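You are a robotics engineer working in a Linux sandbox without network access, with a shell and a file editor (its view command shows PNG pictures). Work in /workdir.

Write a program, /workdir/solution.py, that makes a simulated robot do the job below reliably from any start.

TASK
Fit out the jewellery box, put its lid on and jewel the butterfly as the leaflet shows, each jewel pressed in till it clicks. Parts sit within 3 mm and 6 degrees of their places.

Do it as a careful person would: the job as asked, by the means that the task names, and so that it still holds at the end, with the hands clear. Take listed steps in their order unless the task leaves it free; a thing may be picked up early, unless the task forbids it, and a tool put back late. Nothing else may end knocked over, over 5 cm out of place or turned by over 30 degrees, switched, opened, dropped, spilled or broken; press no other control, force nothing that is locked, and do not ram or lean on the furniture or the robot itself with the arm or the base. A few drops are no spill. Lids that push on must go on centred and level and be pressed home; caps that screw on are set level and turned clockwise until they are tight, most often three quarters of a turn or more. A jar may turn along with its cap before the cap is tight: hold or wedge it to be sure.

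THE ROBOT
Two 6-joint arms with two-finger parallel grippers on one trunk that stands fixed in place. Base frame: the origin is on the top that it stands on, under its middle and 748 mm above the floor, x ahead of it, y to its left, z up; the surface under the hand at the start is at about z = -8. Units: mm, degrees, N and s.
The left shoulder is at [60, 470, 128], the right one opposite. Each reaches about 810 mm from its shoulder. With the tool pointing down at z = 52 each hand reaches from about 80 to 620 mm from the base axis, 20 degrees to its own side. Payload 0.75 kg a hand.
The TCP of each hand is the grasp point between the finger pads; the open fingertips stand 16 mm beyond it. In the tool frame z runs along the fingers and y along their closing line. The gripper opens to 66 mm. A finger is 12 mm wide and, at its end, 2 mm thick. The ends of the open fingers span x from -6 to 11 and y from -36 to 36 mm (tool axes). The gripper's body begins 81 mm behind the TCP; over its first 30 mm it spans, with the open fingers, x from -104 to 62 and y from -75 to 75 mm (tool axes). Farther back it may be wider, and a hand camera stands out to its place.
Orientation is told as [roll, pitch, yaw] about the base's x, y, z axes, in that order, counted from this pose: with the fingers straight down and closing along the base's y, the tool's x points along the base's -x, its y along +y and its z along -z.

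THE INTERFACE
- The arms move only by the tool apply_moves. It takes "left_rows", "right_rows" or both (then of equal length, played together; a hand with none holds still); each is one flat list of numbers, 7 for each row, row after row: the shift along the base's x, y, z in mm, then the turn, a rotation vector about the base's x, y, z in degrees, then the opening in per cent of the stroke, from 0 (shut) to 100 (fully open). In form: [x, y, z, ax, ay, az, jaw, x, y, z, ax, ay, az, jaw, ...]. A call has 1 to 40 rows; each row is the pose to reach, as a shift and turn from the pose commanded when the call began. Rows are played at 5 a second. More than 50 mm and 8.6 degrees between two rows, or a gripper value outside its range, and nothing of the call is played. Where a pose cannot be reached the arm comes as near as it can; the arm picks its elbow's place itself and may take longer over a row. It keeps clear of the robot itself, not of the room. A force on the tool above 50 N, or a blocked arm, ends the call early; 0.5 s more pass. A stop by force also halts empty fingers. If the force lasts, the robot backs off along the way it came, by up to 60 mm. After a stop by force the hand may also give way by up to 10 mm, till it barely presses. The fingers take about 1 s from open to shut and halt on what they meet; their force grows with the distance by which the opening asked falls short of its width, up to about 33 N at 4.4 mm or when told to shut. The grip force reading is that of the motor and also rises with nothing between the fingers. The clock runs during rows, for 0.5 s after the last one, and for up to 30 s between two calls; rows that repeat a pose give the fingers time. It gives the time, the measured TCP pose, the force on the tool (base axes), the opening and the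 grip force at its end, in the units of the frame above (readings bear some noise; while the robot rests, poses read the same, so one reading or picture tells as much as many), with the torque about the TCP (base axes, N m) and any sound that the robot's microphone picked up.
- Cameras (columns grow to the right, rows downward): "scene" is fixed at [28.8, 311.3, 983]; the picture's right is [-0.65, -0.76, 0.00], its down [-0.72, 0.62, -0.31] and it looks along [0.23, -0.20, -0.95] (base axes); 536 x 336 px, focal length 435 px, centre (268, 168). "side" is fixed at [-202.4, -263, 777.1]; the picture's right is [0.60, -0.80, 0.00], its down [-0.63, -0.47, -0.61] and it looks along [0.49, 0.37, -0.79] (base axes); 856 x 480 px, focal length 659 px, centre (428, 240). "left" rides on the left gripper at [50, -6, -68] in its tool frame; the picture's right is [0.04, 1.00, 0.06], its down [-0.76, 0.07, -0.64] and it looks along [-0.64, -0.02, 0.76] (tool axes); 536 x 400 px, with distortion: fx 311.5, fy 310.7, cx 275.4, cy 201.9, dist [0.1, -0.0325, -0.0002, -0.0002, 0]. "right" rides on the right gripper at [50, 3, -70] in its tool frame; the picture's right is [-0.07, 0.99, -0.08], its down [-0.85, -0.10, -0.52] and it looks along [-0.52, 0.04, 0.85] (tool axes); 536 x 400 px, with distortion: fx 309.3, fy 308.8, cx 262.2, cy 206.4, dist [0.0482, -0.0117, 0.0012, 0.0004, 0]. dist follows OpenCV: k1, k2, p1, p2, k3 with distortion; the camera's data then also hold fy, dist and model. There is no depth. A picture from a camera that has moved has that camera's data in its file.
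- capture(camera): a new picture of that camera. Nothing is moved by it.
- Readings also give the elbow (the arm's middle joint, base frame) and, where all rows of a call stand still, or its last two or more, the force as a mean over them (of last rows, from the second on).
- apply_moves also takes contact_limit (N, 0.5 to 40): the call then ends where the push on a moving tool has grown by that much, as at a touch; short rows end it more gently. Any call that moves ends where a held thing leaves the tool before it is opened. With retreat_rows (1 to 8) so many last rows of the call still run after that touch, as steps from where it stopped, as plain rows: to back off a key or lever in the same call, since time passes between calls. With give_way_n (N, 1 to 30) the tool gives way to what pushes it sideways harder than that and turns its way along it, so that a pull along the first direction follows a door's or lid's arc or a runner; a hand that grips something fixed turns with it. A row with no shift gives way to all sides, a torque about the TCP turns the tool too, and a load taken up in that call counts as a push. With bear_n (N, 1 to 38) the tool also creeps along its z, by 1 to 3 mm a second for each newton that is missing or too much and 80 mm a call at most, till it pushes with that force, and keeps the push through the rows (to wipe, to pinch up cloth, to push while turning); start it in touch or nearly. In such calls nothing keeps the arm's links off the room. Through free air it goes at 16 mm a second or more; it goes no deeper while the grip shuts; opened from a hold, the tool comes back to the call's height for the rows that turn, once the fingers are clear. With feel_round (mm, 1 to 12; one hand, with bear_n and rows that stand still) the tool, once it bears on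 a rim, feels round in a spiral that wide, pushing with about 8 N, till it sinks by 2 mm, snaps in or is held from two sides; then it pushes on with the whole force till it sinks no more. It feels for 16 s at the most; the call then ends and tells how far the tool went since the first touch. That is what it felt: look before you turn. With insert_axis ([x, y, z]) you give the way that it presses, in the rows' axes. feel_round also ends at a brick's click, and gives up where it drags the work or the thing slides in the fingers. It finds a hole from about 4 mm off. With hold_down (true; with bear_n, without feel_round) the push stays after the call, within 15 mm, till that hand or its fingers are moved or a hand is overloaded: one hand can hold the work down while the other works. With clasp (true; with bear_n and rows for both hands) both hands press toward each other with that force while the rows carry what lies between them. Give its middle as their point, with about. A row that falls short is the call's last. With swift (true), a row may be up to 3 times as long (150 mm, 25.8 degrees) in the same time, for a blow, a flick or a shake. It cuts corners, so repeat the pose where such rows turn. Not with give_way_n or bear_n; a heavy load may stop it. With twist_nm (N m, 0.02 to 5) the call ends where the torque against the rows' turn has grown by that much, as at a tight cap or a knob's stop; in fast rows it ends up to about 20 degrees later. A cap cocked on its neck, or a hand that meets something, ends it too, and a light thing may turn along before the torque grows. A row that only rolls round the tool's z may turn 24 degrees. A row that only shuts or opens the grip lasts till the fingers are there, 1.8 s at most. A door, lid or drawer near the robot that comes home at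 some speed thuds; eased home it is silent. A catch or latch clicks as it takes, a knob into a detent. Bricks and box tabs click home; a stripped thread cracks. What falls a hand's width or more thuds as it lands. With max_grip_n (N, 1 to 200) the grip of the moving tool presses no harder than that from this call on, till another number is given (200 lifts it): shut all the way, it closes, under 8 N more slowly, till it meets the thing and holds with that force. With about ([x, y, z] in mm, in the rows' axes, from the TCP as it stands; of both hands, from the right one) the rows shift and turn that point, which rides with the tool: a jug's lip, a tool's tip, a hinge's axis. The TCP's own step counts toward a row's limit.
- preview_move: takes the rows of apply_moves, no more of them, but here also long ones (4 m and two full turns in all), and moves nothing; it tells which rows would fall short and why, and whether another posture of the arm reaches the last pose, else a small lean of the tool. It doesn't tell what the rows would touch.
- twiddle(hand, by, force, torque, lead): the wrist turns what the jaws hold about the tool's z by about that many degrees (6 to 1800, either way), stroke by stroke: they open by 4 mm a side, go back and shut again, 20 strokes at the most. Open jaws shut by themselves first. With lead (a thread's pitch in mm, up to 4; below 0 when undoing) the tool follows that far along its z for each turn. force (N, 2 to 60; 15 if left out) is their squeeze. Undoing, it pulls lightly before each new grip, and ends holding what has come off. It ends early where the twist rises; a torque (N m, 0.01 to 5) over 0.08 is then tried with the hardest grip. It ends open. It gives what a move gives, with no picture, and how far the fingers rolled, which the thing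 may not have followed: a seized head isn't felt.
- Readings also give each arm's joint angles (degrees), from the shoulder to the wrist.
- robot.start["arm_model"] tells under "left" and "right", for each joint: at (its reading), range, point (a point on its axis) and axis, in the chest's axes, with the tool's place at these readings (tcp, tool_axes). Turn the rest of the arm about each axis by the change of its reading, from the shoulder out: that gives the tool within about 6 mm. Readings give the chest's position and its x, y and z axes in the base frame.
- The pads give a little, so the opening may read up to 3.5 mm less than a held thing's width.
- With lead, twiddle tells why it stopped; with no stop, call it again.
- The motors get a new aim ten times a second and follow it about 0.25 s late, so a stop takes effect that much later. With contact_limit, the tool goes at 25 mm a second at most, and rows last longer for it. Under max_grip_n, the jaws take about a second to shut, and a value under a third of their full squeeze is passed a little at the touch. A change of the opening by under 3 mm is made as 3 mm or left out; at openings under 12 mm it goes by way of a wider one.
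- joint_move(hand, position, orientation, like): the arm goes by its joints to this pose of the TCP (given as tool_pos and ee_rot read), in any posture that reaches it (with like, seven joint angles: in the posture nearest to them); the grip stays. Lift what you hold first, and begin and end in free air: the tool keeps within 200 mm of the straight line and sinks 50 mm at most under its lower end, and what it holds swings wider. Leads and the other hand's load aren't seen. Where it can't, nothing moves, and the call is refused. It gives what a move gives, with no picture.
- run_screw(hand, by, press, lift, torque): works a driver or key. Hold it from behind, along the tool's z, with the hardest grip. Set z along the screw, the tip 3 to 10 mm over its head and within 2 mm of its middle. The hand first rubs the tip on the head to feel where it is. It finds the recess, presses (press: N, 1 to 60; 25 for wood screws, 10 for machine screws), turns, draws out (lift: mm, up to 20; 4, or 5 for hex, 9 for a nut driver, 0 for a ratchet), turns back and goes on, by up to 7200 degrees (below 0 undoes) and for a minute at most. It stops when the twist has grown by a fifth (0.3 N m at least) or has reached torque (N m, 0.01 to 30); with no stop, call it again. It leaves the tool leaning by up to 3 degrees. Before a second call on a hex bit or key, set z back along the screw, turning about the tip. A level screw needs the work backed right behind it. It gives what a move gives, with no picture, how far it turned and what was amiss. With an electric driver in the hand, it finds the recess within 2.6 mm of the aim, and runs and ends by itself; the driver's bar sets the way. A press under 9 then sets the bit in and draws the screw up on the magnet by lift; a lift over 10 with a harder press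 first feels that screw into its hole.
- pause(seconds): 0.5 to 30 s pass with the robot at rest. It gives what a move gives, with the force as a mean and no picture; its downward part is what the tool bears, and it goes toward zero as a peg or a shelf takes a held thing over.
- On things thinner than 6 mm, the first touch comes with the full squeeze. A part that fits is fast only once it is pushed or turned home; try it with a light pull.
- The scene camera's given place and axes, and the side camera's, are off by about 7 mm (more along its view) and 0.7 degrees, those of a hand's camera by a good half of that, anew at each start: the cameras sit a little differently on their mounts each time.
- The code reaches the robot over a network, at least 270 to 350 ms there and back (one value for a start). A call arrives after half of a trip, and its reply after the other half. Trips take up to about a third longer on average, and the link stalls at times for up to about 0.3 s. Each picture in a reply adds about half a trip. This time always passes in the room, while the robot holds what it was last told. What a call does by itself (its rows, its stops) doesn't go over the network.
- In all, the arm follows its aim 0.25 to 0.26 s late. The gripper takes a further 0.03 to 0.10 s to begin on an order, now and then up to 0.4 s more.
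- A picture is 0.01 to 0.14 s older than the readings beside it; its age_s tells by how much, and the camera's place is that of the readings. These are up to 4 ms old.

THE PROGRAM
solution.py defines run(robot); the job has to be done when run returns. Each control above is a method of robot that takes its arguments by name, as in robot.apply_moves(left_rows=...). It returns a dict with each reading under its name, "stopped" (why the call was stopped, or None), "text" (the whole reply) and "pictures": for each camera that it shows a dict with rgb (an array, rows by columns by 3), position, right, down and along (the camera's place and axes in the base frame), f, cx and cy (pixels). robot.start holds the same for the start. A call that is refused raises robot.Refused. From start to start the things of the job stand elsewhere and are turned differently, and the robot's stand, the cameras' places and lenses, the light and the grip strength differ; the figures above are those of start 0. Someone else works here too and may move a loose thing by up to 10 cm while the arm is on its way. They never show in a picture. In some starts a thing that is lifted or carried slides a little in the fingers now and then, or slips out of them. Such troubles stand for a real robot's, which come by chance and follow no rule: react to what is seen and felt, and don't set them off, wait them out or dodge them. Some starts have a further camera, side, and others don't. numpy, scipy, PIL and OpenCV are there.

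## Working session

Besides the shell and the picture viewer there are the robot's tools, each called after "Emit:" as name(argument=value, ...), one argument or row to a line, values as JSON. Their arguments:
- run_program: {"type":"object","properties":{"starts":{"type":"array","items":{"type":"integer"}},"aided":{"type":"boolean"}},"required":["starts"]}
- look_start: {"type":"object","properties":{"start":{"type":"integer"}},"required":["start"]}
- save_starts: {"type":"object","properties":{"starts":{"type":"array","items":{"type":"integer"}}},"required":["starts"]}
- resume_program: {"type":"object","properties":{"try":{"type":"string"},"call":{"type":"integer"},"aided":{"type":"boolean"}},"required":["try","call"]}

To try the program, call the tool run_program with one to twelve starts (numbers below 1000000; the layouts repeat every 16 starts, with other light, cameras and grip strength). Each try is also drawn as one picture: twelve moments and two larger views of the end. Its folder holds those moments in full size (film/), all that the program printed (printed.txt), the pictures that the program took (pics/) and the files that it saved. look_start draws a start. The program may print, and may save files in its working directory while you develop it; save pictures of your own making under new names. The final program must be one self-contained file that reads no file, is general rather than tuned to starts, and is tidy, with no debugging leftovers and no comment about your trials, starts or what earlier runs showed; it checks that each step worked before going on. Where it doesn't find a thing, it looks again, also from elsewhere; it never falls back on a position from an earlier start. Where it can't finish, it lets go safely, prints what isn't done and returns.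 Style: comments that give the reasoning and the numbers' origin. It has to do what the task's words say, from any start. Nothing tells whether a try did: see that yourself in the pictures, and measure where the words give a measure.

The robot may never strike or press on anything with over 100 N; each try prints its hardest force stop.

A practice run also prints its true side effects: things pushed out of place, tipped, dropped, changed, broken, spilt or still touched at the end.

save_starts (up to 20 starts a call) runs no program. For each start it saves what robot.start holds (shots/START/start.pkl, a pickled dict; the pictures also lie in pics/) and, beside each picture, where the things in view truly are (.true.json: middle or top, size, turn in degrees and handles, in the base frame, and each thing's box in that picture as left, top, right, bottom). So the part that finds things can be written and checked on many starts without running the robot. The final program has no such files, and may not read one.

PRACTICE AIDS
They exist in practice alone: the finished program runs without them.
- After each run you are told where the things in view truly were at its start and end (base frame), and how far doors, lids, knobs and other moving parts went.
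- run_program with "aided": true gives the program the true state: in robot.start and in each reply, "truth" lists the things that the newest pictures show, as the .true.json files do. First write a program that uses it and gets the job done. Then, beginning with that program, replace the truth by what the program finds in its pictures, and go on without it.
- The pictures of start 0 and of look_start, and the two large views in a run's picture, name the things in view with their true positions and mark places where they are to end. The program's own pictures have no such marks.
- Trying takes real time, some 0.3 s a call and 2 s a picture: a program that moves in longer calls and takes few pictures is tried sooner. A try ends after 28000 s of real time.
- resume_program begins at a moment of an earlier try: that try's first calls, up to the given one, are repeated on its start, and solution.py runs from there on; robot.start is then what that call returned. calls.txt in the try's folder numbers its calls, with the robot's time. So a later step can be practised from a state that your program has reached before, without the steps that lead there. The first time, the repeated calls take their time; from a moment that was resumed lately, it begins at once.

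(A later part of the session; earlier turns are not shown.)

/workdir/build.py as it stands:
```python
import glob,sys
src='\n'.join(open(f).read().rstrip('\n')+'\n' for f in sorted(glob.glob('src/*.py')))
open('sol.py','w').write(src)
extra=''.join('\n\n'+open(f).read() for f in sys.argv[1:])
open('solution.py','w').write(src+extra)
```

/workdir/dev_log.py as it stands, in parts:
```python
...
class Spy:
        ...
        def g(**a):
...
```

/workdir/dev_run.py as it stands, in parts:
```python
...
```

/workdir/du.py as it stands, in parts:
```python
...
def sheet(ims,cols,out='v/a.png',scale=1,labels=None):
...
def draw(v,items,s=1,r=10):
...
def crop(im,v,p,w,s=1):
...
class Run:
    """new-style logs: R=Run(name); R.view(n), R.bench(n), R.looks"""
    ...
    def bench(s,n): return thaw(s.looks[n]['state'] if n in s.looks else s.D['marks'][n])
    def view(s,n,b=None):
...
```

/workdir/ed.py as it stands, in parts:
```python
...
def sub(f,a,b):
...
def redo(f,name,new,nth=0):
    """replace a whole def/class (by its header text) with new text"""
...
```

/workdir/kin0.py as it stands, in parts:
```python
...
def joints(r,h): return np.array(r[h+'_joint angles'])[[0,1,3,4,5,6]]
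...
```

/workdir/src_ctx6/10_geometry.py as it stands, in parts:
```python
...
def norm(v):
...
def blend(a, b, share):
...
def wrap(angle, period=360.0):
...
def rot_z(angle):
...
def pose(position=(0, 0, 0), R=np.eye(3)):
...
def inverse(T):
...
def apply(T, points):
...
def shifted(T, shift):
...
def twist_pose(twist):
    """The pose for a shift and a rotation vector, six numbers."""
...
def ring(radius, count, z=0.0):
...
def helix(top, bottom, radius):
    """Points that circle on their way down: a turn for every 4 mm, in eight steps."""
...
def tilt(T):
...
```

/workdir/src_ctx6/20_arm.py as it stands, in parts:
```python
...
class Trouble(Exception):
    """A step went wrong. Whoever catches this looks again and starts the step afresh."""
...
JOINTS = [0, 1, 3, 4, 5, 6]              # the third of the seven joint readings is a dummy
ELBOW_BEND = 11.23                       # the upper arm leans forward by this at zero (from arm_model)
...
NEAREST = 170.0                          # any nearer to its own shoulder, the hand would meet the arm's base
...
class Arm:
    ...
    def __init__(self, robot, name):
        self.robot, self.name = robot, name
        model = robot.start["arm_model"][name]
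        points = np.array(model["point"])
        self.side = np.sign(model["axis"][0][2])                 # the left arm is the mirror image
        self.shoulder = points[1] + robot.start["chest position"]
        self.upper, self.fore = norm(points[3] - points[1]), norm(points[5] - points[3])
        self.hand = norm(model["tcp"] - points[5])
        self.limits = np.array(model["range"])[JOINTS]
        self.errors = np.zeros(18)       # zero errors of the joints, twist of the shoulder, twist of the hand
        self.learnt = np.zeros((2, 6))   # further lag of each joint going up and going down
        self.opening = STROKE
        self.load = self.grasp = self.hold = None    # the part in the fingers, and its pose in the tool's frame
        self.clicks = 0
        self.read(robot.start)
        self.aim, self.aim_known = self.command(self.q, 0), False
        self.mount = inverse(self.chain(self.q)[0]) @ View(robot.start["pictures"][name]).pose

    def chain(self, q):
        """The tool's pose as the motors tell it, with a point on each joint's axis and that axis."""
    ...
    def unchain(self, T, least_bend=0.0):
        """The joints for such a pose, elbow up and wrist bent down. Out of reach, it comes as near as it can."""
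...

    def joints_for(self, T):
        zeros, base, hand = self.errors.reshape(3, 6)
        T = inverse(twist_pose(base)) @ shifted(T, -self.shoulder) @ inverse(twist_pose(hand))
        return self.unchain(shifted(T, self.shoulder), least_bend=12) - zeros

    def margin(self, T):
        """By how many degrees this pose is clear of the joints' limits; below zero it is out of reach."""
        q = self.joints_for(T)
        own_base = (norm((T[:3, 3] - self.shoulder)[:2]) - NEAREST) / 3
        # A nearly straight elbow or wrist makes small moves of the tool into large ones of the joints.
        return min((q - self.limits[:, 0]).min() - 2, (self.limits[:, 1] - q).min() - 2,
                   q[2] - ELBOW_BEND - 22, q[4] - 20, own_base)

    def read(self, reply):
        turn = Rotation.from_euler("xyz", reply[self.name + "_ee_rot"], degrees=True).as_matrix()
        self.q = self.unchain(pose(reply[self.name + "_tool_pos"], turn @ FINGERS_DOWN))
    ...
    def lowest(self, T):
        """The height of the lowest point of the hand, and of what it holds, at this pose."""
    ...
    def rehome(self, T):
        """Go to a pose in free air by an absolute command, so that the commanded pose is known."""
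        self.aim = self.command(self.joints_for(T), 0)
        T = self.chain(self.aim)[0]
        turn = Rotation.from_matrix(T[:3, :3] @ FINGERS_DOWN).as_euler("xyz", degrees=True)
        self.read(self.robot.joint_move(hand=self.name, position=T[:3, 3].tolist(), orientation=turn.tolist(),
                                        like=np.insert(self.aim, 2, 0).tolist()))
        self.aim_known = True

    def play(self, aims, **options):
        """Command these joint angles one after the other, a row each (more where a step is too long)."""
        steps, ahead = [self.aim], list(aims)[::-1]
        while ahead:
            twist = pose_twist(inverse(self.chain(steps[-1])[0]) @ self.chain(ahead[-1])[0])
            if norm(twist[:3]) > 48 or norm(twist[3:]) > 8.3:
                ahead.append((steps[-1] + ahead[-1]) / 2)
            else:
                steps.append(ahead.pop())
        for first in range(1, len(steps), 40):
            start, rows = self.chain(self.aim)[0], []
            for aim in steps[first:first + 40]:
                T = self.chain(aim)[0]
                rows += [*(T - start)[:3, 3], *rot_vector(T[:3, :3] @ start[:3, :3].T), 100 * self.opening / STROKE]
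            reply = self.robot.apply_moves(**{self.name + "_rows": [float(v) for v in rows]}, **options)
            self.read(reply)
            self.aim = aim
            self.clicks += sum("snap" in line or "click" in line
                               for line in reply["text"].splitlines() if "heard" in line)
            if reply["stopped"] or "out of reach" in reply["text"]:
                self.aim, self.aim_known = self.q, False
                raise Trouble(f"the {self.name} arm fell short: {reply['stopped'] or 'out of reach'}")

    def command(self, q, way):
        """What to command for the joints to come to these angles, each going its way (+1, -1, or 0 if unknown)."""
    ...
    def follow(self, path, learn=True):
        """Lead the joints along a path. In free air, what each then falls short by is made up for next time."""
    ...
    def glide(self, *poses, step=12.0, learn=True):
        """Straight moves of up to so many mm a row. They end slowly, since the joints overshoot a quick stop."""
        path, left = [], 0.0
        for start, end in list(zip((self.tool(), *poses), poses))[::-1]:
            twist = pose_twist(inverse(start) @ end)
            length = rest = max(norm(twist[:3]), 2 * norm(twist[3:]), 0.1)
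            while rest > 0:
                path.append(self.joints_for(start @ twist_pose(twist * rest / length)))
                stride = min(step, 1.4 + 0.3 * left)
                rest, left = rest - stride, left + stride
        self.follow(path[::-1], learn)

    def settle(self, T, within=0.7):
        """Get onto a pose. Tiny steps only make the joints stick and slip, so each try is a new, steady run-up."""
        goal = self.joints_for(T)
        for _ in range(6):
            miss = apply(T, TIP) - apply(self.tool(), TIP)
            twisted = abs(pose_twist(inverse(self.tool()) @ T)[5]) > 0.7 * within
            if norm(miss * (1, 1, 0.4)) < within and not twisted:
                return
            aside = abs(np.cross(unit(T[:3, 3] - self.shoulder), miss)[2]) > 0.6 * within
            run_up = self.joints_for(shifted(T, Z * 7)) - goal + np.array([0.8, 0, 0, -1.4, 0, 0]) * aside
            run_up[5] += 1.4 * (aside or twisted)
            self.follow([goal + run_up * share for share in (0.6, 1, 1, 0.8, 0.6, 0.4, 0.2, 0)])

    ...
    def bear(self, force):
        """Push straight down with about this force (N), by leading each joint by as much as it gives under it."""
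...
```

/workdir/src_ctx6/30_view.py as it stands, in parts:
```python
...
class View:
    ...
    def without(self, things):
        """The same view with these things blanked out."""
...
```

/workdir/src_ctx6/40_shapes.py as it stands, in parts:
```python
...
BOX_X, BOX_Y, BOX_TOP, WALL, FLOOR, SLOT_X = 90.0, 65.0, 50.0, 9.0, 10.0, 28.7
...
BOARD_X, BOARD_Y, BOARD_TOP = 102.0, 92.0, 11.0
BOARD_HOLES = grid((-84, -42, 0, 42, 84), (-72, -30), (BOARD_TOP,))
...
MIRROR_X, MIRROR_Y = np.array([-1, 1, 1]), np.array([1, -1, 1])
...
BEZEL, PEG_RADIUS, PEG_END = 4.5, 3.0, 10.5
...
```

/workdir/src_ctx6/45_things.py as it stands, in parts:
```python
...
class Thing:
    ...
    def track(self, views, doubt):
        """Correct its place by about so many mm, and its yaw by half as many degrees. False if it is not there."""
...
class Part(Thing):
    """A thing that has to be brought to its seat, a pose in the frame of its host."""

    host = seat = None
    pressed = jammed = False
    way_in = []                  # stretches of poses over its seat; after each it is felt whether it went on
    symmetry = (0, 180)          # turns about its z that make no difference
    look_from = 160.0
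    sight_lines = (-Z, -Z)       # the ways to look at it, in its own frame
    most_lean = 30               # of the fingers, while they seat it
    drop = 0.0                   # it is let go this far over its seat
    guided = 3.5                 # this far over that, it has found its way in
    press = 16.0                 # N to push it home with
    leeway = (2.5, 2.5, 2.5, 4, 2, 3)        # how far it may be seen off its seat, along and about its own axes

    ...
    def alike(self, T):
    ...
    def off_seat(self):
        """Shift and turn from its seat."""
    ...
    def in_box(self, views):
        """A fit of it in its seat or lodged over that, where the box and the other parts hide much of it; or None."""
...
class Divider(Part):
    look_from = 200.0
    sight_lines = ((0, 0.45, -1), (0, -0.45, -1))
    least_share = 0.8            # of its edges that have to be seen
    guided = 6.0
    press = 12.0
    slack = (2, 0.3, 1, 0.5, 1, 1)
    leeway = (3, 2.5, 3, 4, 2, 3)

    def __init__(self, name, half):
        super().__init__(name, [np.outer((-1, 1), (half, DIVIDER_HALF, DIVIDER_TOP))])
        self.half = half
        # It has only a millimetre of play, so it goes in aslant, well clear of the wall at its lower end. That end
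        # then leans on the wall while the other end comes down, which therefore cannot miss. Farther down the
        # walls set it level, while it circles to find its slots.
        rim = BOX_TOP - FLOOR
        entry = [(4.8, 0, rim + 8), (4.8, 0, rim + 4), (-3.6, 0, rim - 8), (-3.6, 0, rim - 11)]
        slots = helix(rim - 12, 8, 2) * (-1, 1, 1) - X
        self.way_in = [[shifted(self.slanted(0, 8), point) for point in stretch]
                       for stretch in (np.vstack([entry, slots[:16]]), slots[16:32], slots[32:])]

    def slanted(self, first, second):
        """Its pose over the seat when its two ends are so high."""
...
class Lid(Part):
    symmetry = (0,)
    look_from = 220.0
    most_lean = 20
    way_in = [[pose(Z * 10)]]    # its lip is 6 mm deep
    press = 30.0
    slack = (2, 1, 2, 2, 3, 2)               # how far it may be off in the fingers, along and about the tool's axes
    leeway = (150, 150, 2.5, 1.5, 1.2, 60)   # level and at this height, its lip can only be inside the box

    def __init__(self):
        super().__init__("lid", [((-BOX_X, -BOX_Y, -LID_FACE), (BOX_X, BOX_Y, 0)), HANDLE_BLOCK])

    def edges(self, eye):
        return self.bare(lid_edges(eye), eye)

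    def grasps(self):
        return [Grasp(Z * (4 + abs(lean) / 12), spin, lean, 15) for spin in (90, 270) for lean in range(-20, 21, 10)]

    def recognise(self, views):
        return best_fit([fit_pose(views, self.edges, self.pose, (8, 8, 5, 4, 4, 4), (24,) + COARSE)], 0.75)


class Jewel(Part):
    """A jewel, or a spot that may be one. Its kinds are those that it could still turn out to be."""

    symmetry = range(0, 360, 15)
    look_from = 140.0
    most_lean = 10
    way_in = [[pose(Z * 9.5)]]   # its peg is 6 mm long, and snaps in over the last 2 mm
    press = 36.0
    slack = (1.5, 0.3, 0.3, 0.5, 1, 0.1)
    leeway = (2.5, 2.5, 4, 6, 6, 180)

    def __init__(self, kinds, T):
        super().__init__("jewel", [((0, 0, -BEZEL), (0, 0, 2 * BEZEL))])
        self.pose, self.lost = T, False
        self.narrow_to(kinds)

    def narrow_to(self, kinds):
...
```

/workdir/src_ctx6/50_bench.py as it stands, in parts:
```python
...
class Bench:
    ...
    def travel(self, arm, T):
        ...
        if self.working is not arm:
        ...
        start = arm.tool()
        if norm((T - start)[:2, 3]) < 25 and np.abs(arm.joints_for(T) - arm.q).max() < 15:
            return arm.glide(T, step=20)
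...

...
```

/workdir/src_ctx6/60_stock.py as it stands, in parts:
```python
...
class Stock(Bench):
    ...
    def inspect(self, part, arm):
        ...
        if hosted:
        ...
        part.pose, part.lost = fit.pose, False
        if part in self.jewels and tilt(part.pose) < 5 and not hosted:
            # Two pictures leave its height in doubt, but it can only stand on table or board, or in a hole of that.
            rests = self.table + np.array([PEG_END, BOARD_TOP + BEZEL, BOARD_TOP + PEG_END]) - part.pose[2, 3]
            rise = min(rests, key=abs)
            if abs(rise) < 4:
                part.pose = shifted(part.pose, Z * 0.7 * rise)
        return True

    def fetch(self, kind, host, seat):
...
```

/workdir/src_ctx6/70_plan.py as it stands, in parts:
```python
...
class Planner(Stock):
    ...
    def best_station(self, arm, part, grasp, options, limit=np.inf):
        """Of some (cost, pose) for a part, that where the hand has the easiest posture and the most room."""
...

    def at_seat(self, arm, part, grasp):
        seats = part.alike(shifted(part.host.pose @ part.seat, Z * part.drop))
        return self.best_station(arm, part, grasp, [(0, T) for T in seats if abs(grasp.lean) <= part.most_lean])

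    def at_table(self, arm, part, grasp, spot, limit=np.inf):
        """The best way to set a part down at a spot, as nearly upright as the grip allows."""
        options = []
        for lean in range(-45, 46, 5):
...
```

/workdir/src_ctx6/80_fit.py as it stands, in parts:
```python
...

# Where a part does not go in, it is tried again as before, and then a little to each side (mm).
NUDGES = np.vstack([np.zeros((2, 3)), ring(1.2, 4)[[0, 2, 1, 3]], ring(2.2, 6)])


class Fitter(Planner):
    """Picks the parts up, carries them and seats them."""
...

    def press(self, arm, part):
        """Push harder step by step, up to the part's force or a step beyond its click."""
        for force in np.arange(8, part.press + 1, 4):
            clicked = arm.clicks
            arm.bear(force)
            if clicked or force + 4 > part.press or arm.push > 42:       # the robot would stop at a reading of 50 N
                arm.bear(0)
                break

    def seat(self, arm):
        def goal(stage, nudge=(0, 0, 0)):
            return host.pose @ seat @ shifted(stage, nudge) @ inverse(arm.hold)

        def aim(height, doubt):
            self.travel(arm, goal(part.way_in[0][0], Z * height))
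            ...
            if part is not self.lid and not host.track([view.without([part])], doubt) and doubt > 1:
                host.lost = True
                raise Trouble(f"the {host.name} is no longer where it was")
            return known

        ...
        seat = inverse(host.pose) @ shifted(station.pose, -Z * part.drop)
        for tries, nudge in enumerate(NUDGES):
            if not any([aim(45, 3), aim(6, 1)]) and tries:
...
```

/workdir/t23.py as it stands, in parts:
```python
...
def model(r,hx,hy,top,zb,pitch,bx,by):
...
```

```bash
cd /workdir && cat > /tmp/e1.py <<'E'
from ed import *
# 1 joint limits
sub(20,'''self.limits = np.array(model["range"])[JOINTS]''','''self.limits = (np.array(model["range"])[JOINTS] + (2, -2)).T''')
redo(20,'joints_for','''
    def joints_for(self, T, near=None):
        """The readings at which the fingers truly have this pose; if asked, near to others and within the limits."""
        zeros, base, hand = self.errors.reshape(3, 6)
        T = inverse(twist_pose(base)) @ shifted(T, -self.shoulder) @ inverse(twist_pose(hand))
        q = self.unchain(shifted(T, self.shoulder), least_bend=12) - zeros
        return q if near is None else (near + wrap(q - near)).clip(*self.limits)
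''')
redo(20,'margin','''
    def margin(self, T):
        """By how many degrees this pose is clear of the joints' limits; below zero it is out of reach."""
        q = self.joints_for(T)
        clear = np.minimum(q - self.limits[0], self.limits[1] - q)
        own_base = (norm((T[:3, 3] - self.shoulder)[:2]) - NEAREST) / 3
        # The last joint needs some range to spare for corrections. A nearly straight elbow or wrist makes small
        # moves of the tool into large ones of the joints.
        return min(clear.min(), clear[5] - 6, q[2] - ELBOW_BEND - 22, q[4] - 20, own_base)
''')
sub(20,'steps, ahead = [self.aim], list(aims)[::-1]','steps, ahead = [self.aim], list(np.clip(aims, *self.limits))[::-1]')
redo(20,'swing','''
    def swing(self, up, over, T):
        """A long move by way of two high poses, slowing at the end. Shoulder and elbow flatten the others' arc."""
        def reaches(q):
            tool, points, _ = self.chain(q)
            return ([tool[:3, 3], points[-1]] - self.shoulder) @ rot_z(self.side * q[0]) @ X

        path, goal = [self.q], self.joints_for(T).clip(*self.limits)
        for last in (self.joints_for(up, self.q), self.joints_for(over, goal), goal):
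            first = path[-1]
            start, end = self.tool(first), self.tool(last)
            count = round(max(norm((end - start)[:3, 3]) / 38, norm(last - first) / 9) + 0.45)
            for share in np.arange(1, count) / count:
                q, straight = blend(first, last, share), blend(start, end, share)[:3, 3] - self.shoulder
                # Neither fingers nor wrist come nearer to the arm's base than they are at the ends.
                wanted = np.minimum(reaches(first), reaches(last)).clip((norm(straight[:2]), 0))
                for _ in range(2):
                    shift = rot_z(self.side * q[0]) @ X * (wanted - reaches(q)).max()
                    shift[2] = blend(self.lowest(start), self.lowest(end), share) - self.lowest(self.tool(q))
                    _, shoulder, elbow, *_ = self.unchain(shifted(self.chain(q)[0], shift), least_bend=12) - q
                    q = q + (0, shoulder, elbow, 0, -(shoulder + elbow) * np.cos(np.radians(q[3])), 0)
                path.append(q.clip(*self.limits))
            path += [last] * (count > 0)
        if len(path) > 1:
            self.follow(path[1:-1] + [blend(*path[-2:], 0.75), path[-1]])
''')
sub(20,'path.append(self.joints_for(start @ twist_pose(twist * rest / length)))','path.append(self.joints_for(start @ twist_pose(twist * rest / length), self.q))')
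sub(20,'''        goal = self.joints_for(T)
        for _ in range(6):''','''        goal = self.joints_for(T, self.q)
        for _ in range(6):''')
sub(20,'run_up = self.joints_for(shifted(T, Z * 7)) - goal','run_up = self.joints_for(shifted(T, Z * 7), goal) - goal')
sub(20,'self.aim = self.command(self.joints_for(T), 0)','self.aim = self.command(self.joints_for(T, self.q), 0).clip(*self.limits)')
sub(50,'np.abs(arm.joints_for(T) - arm.q).max() < 15','np.abs(wrap(arm.joints_for(T) - arm.q)).max() < 15')
E
python3 /tmp/e1.py 2>&1 | tail -3; PYTHONPATH=. python3 /tmp/e1.py; python3 st1.py 020 | cut -c1-200 | tail -40; cat t30.py t31.py
```

```text
start32 -/14 -/12 -/13 P-/9 -/34 snap@lower -/8 snap@lower -/10 snap@lower -/8 snap@lower -/11 -/48 snap@lower P-/10 snap@lower -/9 snap@lower -/11 snap@lower -/10 snap@lower -/8 -/47 snap@lower P-/9
start33 -/14 -/15 -/15 P-/9 -/37 snap@lower -/13
start34 -/12 -/12
start36 -/11 -/8 -/12 P-/8 -/32 snap@lower -/7 snap@lower -/6 -/41 snap@lower P-/7 snap@lower -/11 snap@lower -/9 snap@lower -/10 snap@lower -/3 snap@lower -/8 snap@lower -/8 snap@lower -/15
start38 -/13 -/13 -/11 P-/10 -/32 28/31 -/40 24/34
start41 -/13 -/14 -/14 P-/9 -/34 snap@lower -/10
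start42 -/8 -/13 -/10 P-/4 -/27 snap@lower -/8 8/10 snap@lower -/6 snap@lower -/3 snap@lower -/8 24/25 snap@lower -/5 snap@lower -/1 snap@lower -/2 28/26
start46 -/12 -/16 -/13 P-/11 -/36 snap@lower -/13 snap@lower -/10 snap@lower -/10 snap@lower -/8 snap@lower -/10 snap@lower -/11 snap@lower -/8 snap@lower -/11 snap@lower -/12 12/24
start47 -/15 -/15 -/13 P-/7 -/37 32/46 24/31 28/44 -/45 P28/43 24/37 24/35 24/32 24/35 24/33 -/48 P24/35
start51 -/13 -/14 -/15 P-/11 -/23 -/36 snap@lower -/13 snap@lower -/16 snap@lower -/15 snap@lower -/7 snap@lower -/12 snap@lower -/7 snap@lower -/17 snap@lower -/13 snap@lower -/14 snap@lower -/11
# collect jewel inspections -> jw.pkl ; print disagreement of the two views for upright ones
from du import *; from sol import *; import sys,glob,os
np.set_printoptions(precision=1)
out=[]
for d in sorted(sum([glob.glob('runs/%s*'%a) for a in sys.argv[1:]],[])):
    r=os.path.basename(d); R=Run(r); ns=[n for n in sorted(R.looks) if R.looks[n]['tag'][:3]==['look_at','close_views','inspect']]; line=[]
    for n1,n2 in zip(ns[::2],ns[1::2]):
        b=R.bench(n2)
        if not b.lid.done: continue
        V=[R.view(k,b) for k in (n1,n2)]
        c=[j for j in b.jewels if j.lost and not j.done]
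        if not c: continue
        j=min(c,key=lambda j:norm(V[1].project(j.pose[:3,3])-(270,135)))
        T=[t for t in V[1].truth or [] if t['name'].endswith('jewel')]
        t=min(T,key=lambda t:norm(t['centre']-j.pose[:3,3])) if T else None
        if t and norm(t['centre']-j.pose[:3,3])>16: t=None
        out.append((r,n1,n2,b.jewels.index(j),t))
        if t and t['tilt']<3:
            e=partial(jewel_edges,*JEWELS[t['name']]); z=t['centre'][2]-b.table; z=b.table+min((10.5,15.5,65),key=lambda h:abs(h-z+1))
            F=[fit_pose([v],e,match([v],e,[np.eye(3)],grid(*[np.arange(-10.5,11,1.5)]*2)+(*j.pose[:2,3],z),0.8)[0],(3,3,.01,.01,.01,.01),FINE) for v in V]
            line.append('%s%.1f'%(V[0].arm.name[0],norm((F[0].pose-F[1].pose)[:3,3])))
    print(r,' '.join(line))
pickle.dump(out,open('jw.pkl','wb'))
from du import *; from sol import *; import sol,sys
np.set_printoptions(precision=1)
J=pickle.load(open('jw.pkl','rb'))
for a in sys.argv[1:]:
    r,n=a.split(':'); _,n1,n2,k,t=[x for x in J if x[0]==r and x[2]==int(n)][0]
    R=Run(r); b=R.bench(n2); V=[R.view(m,b) for m in (n1,n2)]; j=b.jewels[k]; fits=[]
    f0=sol.fit_pose
    def fp(*a,**k): f=f0(*a,**k); f.T0=a[2]; fits.append(f); return f
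    sol.fit_pose=fp; j.recognise(V); sol.fit_pose=f0
    print(a,t and (t['name'],t['centre'],t['tilt']),b.table,j.pose[:3,3])
    for f in sorted(fits,key=lambda f:-f.worth)[:3]+[f for f in fits if tilt(f.pose)<1 or tilt(f.pose)>179][:2]: print('  ',f.kind,'%.2f %.2f %d t%d'%(f.worth,f.share,f.found,tilt(f.pose)),f.T0[:3,3],f.pose[:3,3],f.values[6:])Traceback (most recent call last):
  File "/tmp/e1.py", line 3, in <module>
    sub(20,'''self.limits = np.array(model["range"])[JOINTS]''','''self.limits = (np.array(model["range"])[JOINTS] + (2, -2)).T''')
    ~~~^^^^^^^^^^^^^^^^^^^^^^^^^^^^^^^^^^^^^^^^^^^^^^^^^^^^^^^^^^^^^^^^^^^^^^^^^^^^^^^^^^^^^^^^^^^^^^^^^^^^^^^^^^^^^^^^^^^^^^^^^^^^
  File "/workdir/ed.py", line 4, in sub
    s=open(f).read(); assert s.count(a)==1,(f,a,s.count(a)); open(f,'w').write(s.replace(a,b))
                             ^^^^^^^^^^^^^
AssertionError: ('src/20_arm.py', 'self.limits = np.array(model["range"])[JOINTS]', 0)
```

```bash
cd /workdir && diff -r src src_ctx6 | grep -c '^<'; cat > /tmp/e2.py <<'E'
from ed import *
# 2 press
redo(80,'press','''
    def press(self, arm, part):
        """Push harder step by step, up to the part's force or a step beyond its click."""
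        try:
            for force in np.arange(8, part.press + 1, 4):
                clicked = arm.clicks
                arm.bear(force)
                # At a reading of 50 N the robot stops and backs off, which would pull at a part that it holds.
                if clicked or (arm.load and arm.push > 38):
                    break
            arm.bear(0)
        except Trouble as trouble:
            print(trouble)
''')
sub(45,"    press = 30.0\n","    press = 24.0\n")
sub(45,"    press = 36.0\n","    press = 44.0\n")
# 3 divider
sub(45,'''        # then leans on the wall while the other end comes down, which therefore cannot miss. Farther down the
        # walls set it level, while it circles to find its slots.
        rim = BOX_TOP - FLOOR
        entry = [(4.8, 0, rim + 8), (4.8, 0, rim + 4), (-3.6, 0, rim - 8), (-3.6, 0, rim - 11)]
        slots = helix(rim - 12, 8, 2) * (-1, 1, 1) - X
        self.way_in = [[shifted(self.slanted(0, 8), point) for point in stretch]
                       for stretch in (np.vstack([entry, slots[:16]]), slots[16:32], slots[32:])]
''','''        # then leans on the wall while the other end comes down, which therefore cannot miss. Farther down it
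        # levels out, or it would wedge, and circles to find its slots.
        rim = BOX_TOP - FLOOR
        entry = [(4.8, 0, rim + 16), (4.8, 0, rim + 12), (-3.6, 0, rim), (-3.6, 0, rim - 3)]
        way = [shifted(self.slanted(np.interp(z, (rim - 17, rim - 3), (0, -8)), 0), (x, y, z))
               for x, y, z in (*entry, *helix(rim - 3.5, rim - 27, 2) * MIRROR_X)]
        self.way_in = [way[:20], way[20:36], way[36:]]
''')
# 4 jewel height
sub(60,'''        if part in self.jewels and tilt(part.pose) < 5 and not hosted:
            # Two pictures leave its height in doubt, but it can only stand on table or board, or in a hole of that.
            rests = self.table + np.array([PEG_END, BOARD_TOP + BEZEL, BOARD_TOP + PEG_END]) - part.pose[2, 3]
            rise = min(rests, key=abs)
            if abs(rise) < 4:
                part.pose = shifted(part.pose, Z * 0.7 * rise)
        return True
''','''        if part in self.jewels and not hosted:
            self.ground(part)
        return True

    def ground(self, jewel):
        """Two pictures leave a jewel's height in doubt, but it rests on table or board, or in a hole of that."""
        floors = [0, BOARD_TOP]
        if not self.board.lost:
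            place = apply(inverse(self.board.pose), jewel.pose[:3, 3])[:2]
            beyond = (np.abs(place) - (BOARD_X, BOARD_Y)).max()
            floors = [0] * int(beyond > -6) + [BOARD_TOP] * int(beyond < 6)
            if norm(BOARD_HOLES[:, :2] - place).min() < 7 and tilt(jewel.pose) < 5:
                floors = [BOARD_TOP + BEZEL - PEG_END]
        rise = min(self.table + np.array(floors) - apply(jewel.pose, jewel.hull)[:, 2].min(), key=abs)
        if abs(rise) < 5:
            jewel.pose = shifted(jewel.pose, Z * 0.85 * rise)
''')
# nudges per part
sub(80,'''# Where a part does not go in, it is tried again as before, and then a little to each side (mm).
NUDGES = np.vstack([np.zeros((2, 3)), ring(1.2, 4)[[0, 2, 1, 3]], ring(2.2, 6)])


''','')
sub(80,'enumerate(NUDGES)','enumerate(part.nudges)')
sub(80,'''        host.lost = True
        raise Trouble(f"the {part.name} does not go in")''','''        host.lost = part is self.lid
        raise Trouble(f"the {part.name} does not go in")''')
sub(45,'''    symmetry = (0, 180)          #''','''    nudges = np.outer((0, 0, 1.5, -1.5), X)  # where it does not go in, it is tried again, then to the sides
    symmetry = (0, 180)          #''')
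sub(45,'''    guided = 6.0
''','''    nudges = np.outer((0, 0, 2, -2), Y)
    guided = 6.0
''')
sub(45,'''    way_in = [[pose(Z * 10)]]    # its lip is 6 mm deep
''','''    way_in = [[pose(Z * 10)]]    # its lip is 6 mm deep
    nudges = np.vstack([(0, 0, 0), ring(1.4, 4), ring(2.6, 6)])
''')
# 6 camera over the host
redo(70,'at_seat','''
    def at_seat(self, arm, part, grasp):
        """The best way to seat a part. The nearer the camera is to the host's middle, the more it sees of that."""
        seats = part.alike(shifted(part.seat, Z * part.drop)) * (abs(grasp.lean) <= part.most_lean)
        options = [(0.1 * norm(apply(T @ grasp.pose, 30 * X)[:2]), part.host.pose @ T) for T in seats]
        return self.best_station(arm, part, grasp, options)
''')
E
python3 /tmp/e2.py; python3 st3.py 020 | cut -c1-220 | tail -40; cat st3.py
```

```text
23
020_start33 142 long divider ['aim', 'seat'] [-2.2  1.1 -4.3  0.5]
020_start34 289 short divider ['set_down', 'recover'] [-1.8 -3.9 -0.6  8.1]
020_start34 378 short divider ['set_down', 'recover'] [-3.  -6.8  0.   6.1]
020_start34 418 short divider ['set_down', 'recover'] [ 0.8  1.5 -3.1  2.3]
020_start38 144 long divider ['aim', 'seat'] [-1.4 -0.7 -5.4 -0.7]
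020_start38 651 jewel ['look_at', 'close_views'] [-0.9 -1.7  2.9 28.8]
020_start38 653 jewel ['aim', 'seat'] [-0.1  1.5 -2.3 -6.7]
020_start38 707 jewel ['set_down', 'recover'] [12.3 -3.9  0.7 -0.1]
020_start38 1048 LEFT TOOL ['jaws', 'pick', 'carry']
020_start38 1306 jewel ['aim', 'seat'] [-0.5  0.3 -0.   9.1]
020_start42 400 short divider ['set_down', 'recover'] [ 0.3  1.2 -0.6  8. ]
020_start42 445 short divider ['look_at', 'close_views'] [ 0.5  1.2 -0.   5. ]
020_start42 447 short divider ['look_at', 'close_views'] [ -0.4  -0.9   1.2 -10.4]
020_start42 461 short divider ['set_down', 'recover'] [ 0.1  2.4 -0.3  7.9]
020_start46 796 jewel ['set_down', 'carry'] [ 0.4 -1.8  2.2 88.3]
020_start46 964 jewel ['aim', 'seat'] [ 1.5 -2.3 -2.5 -0. ]
020_start51 309 ring pad ['aim', 'seat'] [ -0.4  -0.7  -0.7 -29.6]
020_start51 579 jewel ['aim', 'seat'] [-1.   0.5 -2.9  0.4]
# true motion of the load in the fingers between successive looks (from truth, 1 mm resolution)
from du import *; from sol import *; import sys,glob,os
np.set_printoptions(precision=1)
for d in sorted(glob.glob('runs/%s*'%sys.argv[1])):
    r=os.path.basename(d); R=Run(r); prev=None
    for n in sorted(R.calls):
        l=R.calls[n]
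        if l['kind']!='look':
            if 'lower' in l['tag'] or 'jaws' in l['tag'] or l['tag'][:2]==['glide','seat']: prev=None
            if l['r']['stopped'] and 'left the tool' in l['r']['stopped']: print(r,n,'LEFT TOOL',l['tag'][:3])
            continue
        b=R.bench(n); a=getattr(b,l['h'])
        if not a.load: prev=None; continue
        T=[t for t in l['truth'] or [] if t['name'].endswith(a.load.name)]
        if not T: continue
        t=min(T,key=lambda t:norm(t['centre']-a.load.pose[:3,3])); e=t['centre']-(a.tool()@inverse(a.grasp.pose))[:3,3]
        if norm(e)>25: continue
        e=np.r_[e,t['tilt']-tilt(a.tool()@inverse(a.grasp.pose))]
        if prev is not None and (abs(e[2]-prev[2])>2.4 or abs(e[3]-prev[3])>4 or norm(e[:2]-prev[:2])>5): print(r,n,a.load.name,l['tag'][:2],e-prev)
        prev=e
```

```bash
cd /workdir && awk '$1>=280 && $1<=400' runs/020_start51/notes.txt | cut -c1-210 | head -50; awk '$1>=470 && $1<=640' runs/020_start36/notes.txt | cut -c1-210 | head -60
```

```text
281 764s inspect right True ['ring pad'] [ 379.9 -305.6   21.7] y-83 t1 TRUE purple ri [ 377 -304   21] y97 t0 
281 764s plan right lean 0 at [0.  0.  2.5] cost 0.47 open 55.00 direct 0.3s
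285 773s track ring pad 3 True 0.96/150 [-0.1 -0.   0.3  0.   0.   0. ]
287 776s track ring pad 1 True 0.95/148 [ 0.2 -0.   0.2  0.   0.   0. ]
292 790s lower from [-0.2  0.2 -0. ] to [-0.2  0.2 -0. ] push 4.60
295 795s check_hold gap 34.20 0.84/116 [ 0.4  0.1 -0.8  0.3 -0.2  0.2] slid [ 0.5  0.1 -0.9] [ 0.3 -0.3  0.2] TRUE purple ri [ 377 -304   55] y98 t0
297 805s check_hold gap 34.20 0.66/90 [ 0.2  0.  -0.2  0.1  1.2 -0.1] slid [ 0.9  0.1 -1.1] [0.4 0.9 0.1] TRUE purple ri [277  46 113] y-154 t0
297 805s track box 3 True 0.87/208 [ 0.1  0.3  0.8 -0.   0.  -0.2]
299 808s check_hold gap 34.20 0.64/87 [ 0.3 -0.  -0.3 -0.   1.3  0.1] slid [ 1.3  0.1 -1.4] [0.4 2.2 0.1] TRUE purple ri [280  46  67] y-155 t2
299 808s track box 1 True 0.86/183 [-0.  -0.2 -0.3  0.   0.   0. ]
307 832s check_hold gap 34.60 0.76/81 [ -0.5  -0.1  -0.3  -0.  -16.7   0.3] slid [-0.7 -0.  -1.6] [  0.4 -14.5   0.5] TRUE purple ri [280  45 105] y-155 t19
307 832s track box 3 True 0.93/200 [0.  0.1 0.1 0.  0.  0. ]
309 836s check_hold gap 34.60 0.75/80 [-0.3  0.   0.7 -0.   0.9 -0. ] slid [-0.9  0.  -0.8] [  0.3 -13.7   0.5] TRUE purple ri [279  47  67] y-154 t2
309 836s track box 1 True 0.91/198 [-0.2  0.3 -0.1 -0.   0.   0.1]
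318 864s lower from [0.4 0.3 2.7] to [0.6 0.8 0.3] push 4.40
325 883s track box 3 True 0.93/482 [-0.5  0.1 -0.4  0.  -0.  -0. ]
325 883s in_box 0.95/192 [0.1 0.6 1.2 0.3 0.  0.7]
325 883s inspect left True ['ring pad'] [281.5  46.7  21.1] y-154 t0 TRUE purple ri [278  47  19] y-153 t0 off [0.1 0.6 1.2 0.3 0.  0.7]
329 895s track box 3 True 0.98/61 [ 0.6 -0.2  0.  -0.  -0.   0.2]
337 910s lower from [ 0.1 -0.5 10. ] to [ 1.7  1.2 -4.5] push 12.60
339 913s press push 11.70 off [-0.   2.2 -4.1] clicks 0
340 916s push_home ring pad ok
345 926s track box 3 True 0.96/330 [ 0.2  0.1 -0.1  0.   0.  -0.1]
345 926s in_box 0.85/190 [ 0.5  2.   1.3 -0.2  0.  -0.1]
345 926s inspect left True ['ring pad'] [282.4  45.1  21.1] y-154 t0 TRUE purple ri [279  46  19] y-154 t0 off [ 0.5  2.   1.3 -0.2  0.  -0.1]
345 926s MARK 
345 926s ===== 4 lid
351 937s track box 4 True 0.92/626 [ 0.2 -0.2 -0.2  0.  -0.   0. ]
351 937s locate box [294.4  20.7  -5.8] y-154 t0 TRUE walnut je [291  22  19] y-154 t0
355 945s inspect left True ['lid'] [216.2 247.7  10.9] y-13 t0 TRUE butterfly [212 249  12] y-12 t0 
355 945s plan left lean 0 at [0. 0. 4.] cost 0.10 open 25 direct 0.0s
359 953s track lid 3 True 0.83/102 [-0.   0.5 -0.2  0.  -0.  -0. ]
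361 956s track lid 1 True 0.81/98 [ 0.1  0.2  0.1  0.  -0.  -0. ]
365 967s lower from [-0.5  0.4  0.3] to [-0.5  0.4  0.3] push 4.80
368 972s check_hold gap 13.30 0.84/79 [ 0.1 -0.1  0.1 -0.1 -0.6 -0.3] slid [ 0.6 -0.1  0.3] [-0.1 -0.8 -0.3] TRUE butterfly [212 248  47] y-13 t0
370 978s check_hold gap 13.30 0.84/79 [ 0.1  0.  -0.   0.1 -0.1  0. ] slid [ 0.6 -0.   0.3] [-0.1 -0.9 -0.2] TRUE butterfly [289  22 109] y-155 t1
372 982s check_hold gap 13.30 0.85/80 [-0.  0.  0. -0.  0.  0.] slid [ 0.6 -0.   0.3] [-0.1 -0.9 -0.2] TRUE butterfly [292  23  72] y-154 t1
383 1004s lower from [ 0.2 -0.5  9.3] to [-0.6 -0.2 -0.4] push 11.60
388 1012s STOPPED stopped in row 3 (left hand): the force on the tool passed its limit at 50 N (the readings are from after the stop); the commanded pose is now the measured one ['bear', 'press', 'seat', 'carry
388 1012s TROUBLE the left arm fell short: stopped in row 3 (left hand): the force on the tool passed its limit at 50 N (the readings are from after the stop); the commanded pose is now the measured one
393 1022s check_hold gap 13.30 0.83/74 [-0.4 -0.1 -4.  -0.3 -0.8 -0. ] slid [ 0.1 -0.  -3.6] [-0.4 -1.7 -0.2] TRUE butterfly [207 231  43] y-90 t0
398 1032s lower from [-0.3 -0.3  7.5] to [-0.5  1.2 -0.6] push 15.90
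471 1133s check_hold gap 30.10 0.66/92 [-0.  -0.   0.  -0.   0.3  0.3] slid [ 1.  -0.1 -1.6] [-0.2  1.8 -0.2] TRUE purple ri [274 349  68] y-6 t2
471 1133s track box 1 True 0.76/164 [ 0.3  0.3 -0.2 -0.  -0.  -0.2]
477 1152s lower from [1.1 0.9 2.9] to [ 0.6 -0.3 -0.6] push 5.50
484 1166s track box 3 True 0.93/517 [-1.   0.3 -0.1  0.  -0.   0.5]
484 1166s in_box 0.79/161 [-0.9  1.4  1.3 -0.1  0.  -0.6]
484 1166s inspect left True ['ring pad'] [276.7 345.9  20.4] y175 t0 TRUE purple ri [273 349  19] y-5 t0 off [-0.9  1.4  1.3 -0.1  0.  -0.6]
488 1177s track box 3 True 0.79/53 [-8.5  1.  -0.1 -0.   0.  -0. ]
496 1193s lower from [-0.4  0.7  9.4] to [ 0.6  0.  -4.3] push 9.00
498 1196s press push 8.80 off [ 0.5  0.2 -4.1] clicks 0
499 1200s push_home ring pad ok
504 1209s track box 3 True 0.90/365 [ 8.8 -0.8  0.1 -0.  -0.  -0. ]
504 1209s in_box 0.66/196 [  4.5   2.1 -16.4   3.7 -16.    0.8]
504 1209s inspect left True ['ring pad'] [278.  345.2  18.2] y175 t7 TRUE purple ri [274 349  19] y-5 t0 off [-2.   2.1 -0.9  3.8  6.   0.1]
504 1209s plan left lean 0 at [0.  0.  2.5] cost 72.93 open 55.00 direct 0.2s
508 1220s track ring pad 3 FAILED 0.46/73 [-0.4  1.  -1.3 -0.   0.  -1.6]
508 1220s TROUBLE the ring pad is no longer where it was
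514 1232s track box 3 True 0.89/362 [-0.6 -0.2 -0.   0.  -0.   0. ]
514 1232s in_box 0.59/162 [-0.1  2.  -6.1  9.  -6.9 -1.8]
514 1232s inspect left True ['ring pad'] [275.7 347.8  20.7] y176 t15 TRUE purple ri [274 349  19] y-5 t0 off [ -0.1  -0.5   1.6 -13.   -7.1  -0.5]
514 1232s plan left lean 10 at [0.  0.5 2.7] cost 71.73 open 50.00 direct 0.2s
518 1241s track ring pad 3 True 0.65/84 [-0.1  1.1 -2.8  0.  -0.   2.2]
520 1244s track ring pad 1 FAILED 0.56/70 [ 1.3  0.4 -0.2 -0.  -0.  -0.2]
520 1244s TROUBLE the ring pad is no longer where it was
526 1255s track box 3 True 0.89/312 [ 0.1  0.2 -0.2 -0.   0.  -0. ]
526 1255s in_box 0.78/175 [-0.7  1.7  1.8 -0.4 -0.   0.4]
526 1255s inspect left True ['ring pad'] [276.3 345.8  20.7] y176 t0 TRUE purple ri [274 349  19] y-5 t0 off [-0.7  1.7  1.8 -0.4 -0.   0.4]
526 1255s MARK 
526 1255s ===== 4 lid
532 1265s track box 4 True 0.93/595 [-0.2  0.3 -0.1 -0.  -0.  -0.1]
532 1265s locate box [273.3 318.8  -6.5] y175 t0 TRUE walnut je [270 322  18] y175 t0
536 1274s inspect left True ['lid'] [226.6 605.8  10.1] y105 t0 TRUE butterfly [224 609  12] y105 t0 
536 1274s plan left lean 0 at [0. 0. 4.] cost 0.07 open 25 direct 0.0s
540 1285s track lid 3 True 0.98/162 [-0.1 -0.2 -0.5  0.   0.  -0. ]
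542 1288s track lid 1 True 0.91/144 [ 0.1 -0.   0.   0.   0.   0. ]
544 1294s lower from [-0.3 -0.1  1.2] to [-0.3 -0.1  1.2] push 5.90
547 1298s check_hold gap 13.10 0.86/118 [-0.2  0.1 -0.2  0.2 -0.5 -0.2] slid [0.  0.1 1. ] [ 0.2 -0.5 -0.2] TRUE butterfly [223 607  45] y104 t0
550 1312s check_hold gap 13.10 0.85/117 [ 0. -0. -0. -0. -0.  0.] slid [0.  0.1 1. ] [ 0.1 -0.5 -0.2] TRUE butterfly [269 322 110] y175 t1
552 1315s check_hold gap 13.10 0.84/116 [ 0. -0. -0. -0. -0.  0.] slid [0.  0.1 1. ] [ 0.1 -0.5 -0.2] TRUE butterfly [270 321  71] y175 t1
559 1328s lower from [1.  0.8 9. ] to [0.2 0.2 0.1] push 18.30
566 1338s press push 32.10 off [ 0.2 -0.1  0.1] clicks 0
573 1351s inspect left True ['lid'] [272.8 319.3  54.1] y175 t0 TRUE butterfly [270 322  56] y175 t0 off [ 0.5 -0.5  0.2  0.3  0.   0. ]
591 1391s take_stock board [298.8  45.3  -5. ] y-89 t0 [227 -40]1 [300 173]1 [267  86]1 [225  44]1 [203 177]2 [356 179]2 [269 -40]2 [227   2]1 [225  86]1 [269   2]2 [250 293]5 [489 213]1 [489 266]1 [536 280]2 [
591 1391s MARK 
591 1391s ===== 5 small pink jewel
596 1406s inspect left True ['small pin'] [301.3 173.8   4.2] y-0 t0 TRUE small pin [298 177   3] y-121 t0 
596 1406s plan left lean -10 at [ 0.3  0.  -1.7] cost 2.50 open 28.00 direct 0.6s
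601 1423s track jewel 3 True 0.83/45 [-0.7  0.2  0.9  0.   0.  -0. ]
603 1426s track jewel 1 True 0.83/45 [ 0.4 -0.1  0.1 -0.   0.  -0. ]
605 1432s lower from [-0.3  0.6 -1.4] to [-0.3  0.6 -1.4] push 2.10
608 1436s check_hold gap 16.30 0.81/29 [ 0.1 -0.2  0.  -0.  -0.1  0. ] slid [ 0.2 -0.2 -1.4] [-0.  -0.1  0. ] TRUE small pin [297 179  34] y-121 t1
611 1447s check_hold gap 16.30 1.00/36 [-0.3  0.2  0.1 -0.   0.1  0. ] slid [-0.1 -0.  -1.3] [-0.1  0.1  0. ] TRUE small pin [239 303 112] y54 t1
611 1447s track lid 3 True 1.00/126 [-0.2  0.5  0.2 -0.   0.   0.1]
613 1451s check_hold gap 16.30 0.89/32 [-0.  -0.1 -0.1 -0.  -0.1  0. ] slid [-0.2 -0.1 -1.4] [-0.1 -0.   0. ] TRUE small pin [238 304  73] y55 t1
613 1451s track lid 1 True 0.88/119 [-0.3  0.3  0.1 -0.   0.  -0.1]
623 1472s heard: snap
624 1474s lower from [ 0.2 -0.2  8.4] to [-2.1  0.4  0.2] push 23.00
626 1477s press push 7.50 off [-1.6  1.3  0.5] clicks 1
633 1490s track lid 3 True 1.00/397 [ 1.8 -1.9 -0.1 -0.   0.   0. ]
633 1490s inspect left True ['small pin'] [242.9 300.2  58.9] y-0 t0 TRUE small pin [240 303  57] y55 t0 off [-0.1  0.   0.1  0.  -0.   4.8]
633 1490s MARK 
```

```bash
cd /workdir && python3 build.py dev_log.py dev_run.py && cat > t32.py <<'E'
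# pad in box fits
from du import *; from sol import *; import sol,sys,glob,os
np.set_printoptions(precision=1)
ims=[];lab=[]
for d in sorted(sum([glob.glob('runs/%s*'%a) for a in sys.argv[1:]],[])):
    r=os.path.basename(d); R=Run(r); ns=[n for n in sorted(R.looks) if R.looks[n]['tag'][:3]==['look_at','close_views','inspect']]
    for n1,n2 in zip(ns[::2],ns[1::2]):
        b=R.bench(n2); p=b.pad
        if not(p.lost and p.host and not p.done and norm(p.off_seat()[:3])<30): continue
        V=[R.view(k,b) for k in (n1,n2)]
        b.box.track([v.without([p]) for v in V],3)
        fits=[]; f0=sol.fit_pose
        def fp(*a,**k): f=f0(*a,**k); f.e=a[1]; fits.append(f); return f
        sol.fit_pose=fp; g=p.in_box(V); sol.fit_pose=f0
        t=[t for t in V[1].truth if 'pad' in t['name']][0]
        print(r,n2,'seated %.2f/%d'%(fits[0].share,fits[0].found),fits[0].values[:6],'best %.2f/%d'%(g.share,g.found) if g else None,'true z %.1f tilt %d'%(t['centre'][2]-b.table,t['tilt']))
        if fits[0].share<0.8 and t['tilt']<2:
            for v in V: ims.append(crop(draw(v,[(fits[0].pose,fits[0].e)],3,14),v,fits[0].pose[:3,3]+Z*10,150,3)); lab.append('%s %d'%(r[-2:],v.n))
if ims: sheet(ims[:8],4,labels=lab)
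E
export OMP_NUM_THREADS=1; python3 t32.py 020 018 2>&1 | tail -60
```

```text
018_start32 461 seated 0.24/54 [ 0.3 -3.4  1.9  0.  -0.   0.4] best 0.60/169 true z 37.1 tilt 40
018_start32 538 seated 0.25/55 [-1.4 -4.1  1.1  0.  -0.   0.5] best 0.58/186 true z 37.1 tilt 40
018_start32 629 seated 0.26/58 [-1.6 -3.9  1.2 -0.  -0.   0.2] best 0.59/174 true z 37.1 tilt 40
018_start32 720 seated 0.20/42 [-1.6 -2.6  1.   0.1 -0.   5.1] best 0.59/190 true z 37.1 tilt 40
018_start32 811 seated 0.30/66 [-1.5 -3.8  0.5 -0.  -0.  -0.1] best 0.56/181 true z 37.1 tilt 40
018_start32 902 seated 0.25/55 [-0.3  0.7  0.   0.   0.  -0. ] best 0.59/180 true z 37.1 tilt 40
018_start32 993 seated 0.27/60 [-1.2 -4.   1.2 -0.  -0.  -0.1] best 0.57/182 true z 37.1 tilt 40
018_start35 268 seated 0.95/199 [ 0.8  1.5  1.6  0.3  0.1 -0.7] best 0.95/199 true z 24.6 tilt 0
018_start37 260 seated 0.89/195 [ 1.1  1.3  1.6 -0.3 -0.  -1.3] best 0.89/195 true z 24.8 tilt 0
018_start40 291 seated 0.91/203 [ 0.3  0.5  1.6 -0.1 -0.  -0.2] best 0.91/203 true z 25.2 tilt 0
018_start43 291 seated 0.91/205 [ 0.7  1.6  1.  -0.1  0.1 -0.8] best 0.91/205 true z 26.6 tilt 0
018_start44 294 seated 0.83/188 [-0.  -1.6  1.3 -0.   0.1  0.6] best 0.83/188 true z 25.3 tilt 0
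018_start45 617 seated 0.90/198 [-1.1 -0.3  1.6 -0.2 -0.1  3.1] best 0.90/198 true z 27.0 tilt 0
020_start32 352 seated 0.89/182 [ 1.7  1.1  1.6  0.2 -0.1 -2.7] best 0.89/182 true z 24.3 tilt 0
020_start32 372 seated 0.88/196 [ 1.8  1.6  1.9 -0.3 -0.  -2. ] best 0.88/196 true z 24.3 tilt 0
020_start33 320 seated 0.81/180 [ 1.2 -1.5  2.2 -0.1  0.  -0.3] best 0.81/180 true z 25.7 tilt 0
020_start33 340 seated 0.93/191 [-0.8 -0.3  1.6  0.2  0.1 -0.2] best 0.93/191 true z 25.7 tilt 0
020_start36 484 seated 0.79/161 [-0.9  1.4  1.3 -0.1  0.  -0.6] best 0.79/161 true z 25.4 tilt 0
020_start36 504 seated 0.67/153 [-0.7  2.   2.3 -0.1  0.1  0.4] best 0.66/196 true z 25.4 tilt 0
020_start36 514 seated 0.69/159 [-0.8  1.7  1.7 -0.3 -0.1  0.2] best 0.59/162 true z 25.4 tilt 0
020_start36 526 seated 0.78/175 [-0.7  1.7  1.8 -0.4 -0.   0.4] best 0.78/175 true z 25.4 tilt 0
020_start38 365 seated 0.96/197 [ 1.1 -0.9  1.5  0.2  0.1 -0.2] best 0.96/197 true z 25.4 tilt 0
020_start38 384 seated 0.95/207 [-1.1  0.3  2.  -0.2 -0.  -0. ] best 0.95/207 true z 25.4 tilt 0
020_start41 331 seated 0.78/175 [ 0.3  1.9  0.6 -0.1  0.   0.1] best 0.78/175 true z 28.2 tilt 0
020_start41 350 seated 0.81/187 [-0.2  2.3  0.8  0.1  0.  -0. ] best 0.81/187 true z 28.2 tilt 0
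020_start42 598 seated 0.94/191 [ 1.3 -1.   1.5  0.4 -0.  -1.4] best 0.94/191 true z 27.3 tilt 0
020_start42 616 seated 0.85/190 [ 1.3 -0.8  1.6  0.3 -0.1 -3. ] best 0.85/190 true z 27.3 tilt 0
020_start46 536 seated 0.95/194 [-0.  -1.4  1.7  0.3  0.   1.7] best 0.95/194 true z 25.3 tilt 0
020_start46 554 seated 0.81/180 [ 1.3  1.8  1.2  0.1  0.1 -1.1] best 0.81/180 true z 25.3 tilt 0
020_start47 517 seated 0.52/108 [-1.8 -1.8  0.7  0.1 -0.   2.8] best 0.58/171 true z 24.6 tilt 0
020_start47 527 seated 0.84/188 [-0.4 -0.6  1.4 -0.  -0.   3.1] best 0.84/188 true z 24.6 tilt 0
020_start47 547 seated 0.91/201 [-1.3 -0.7  1.5  0.1 -0.   2.9] best 0.91/201 true z 24.6 tilt 0
020_start51 325 seated 0.95/192 [0.1 0.6 1.2 0.3 0.  0.7] best 0.95/192 true z 24.6 tilt 0
020_start51 345 seated 0.85/190 [ 0.5  2.   1.3 -0.2  0.  -0.1] best 0.85/190 true z 24.6 tilt 0
```

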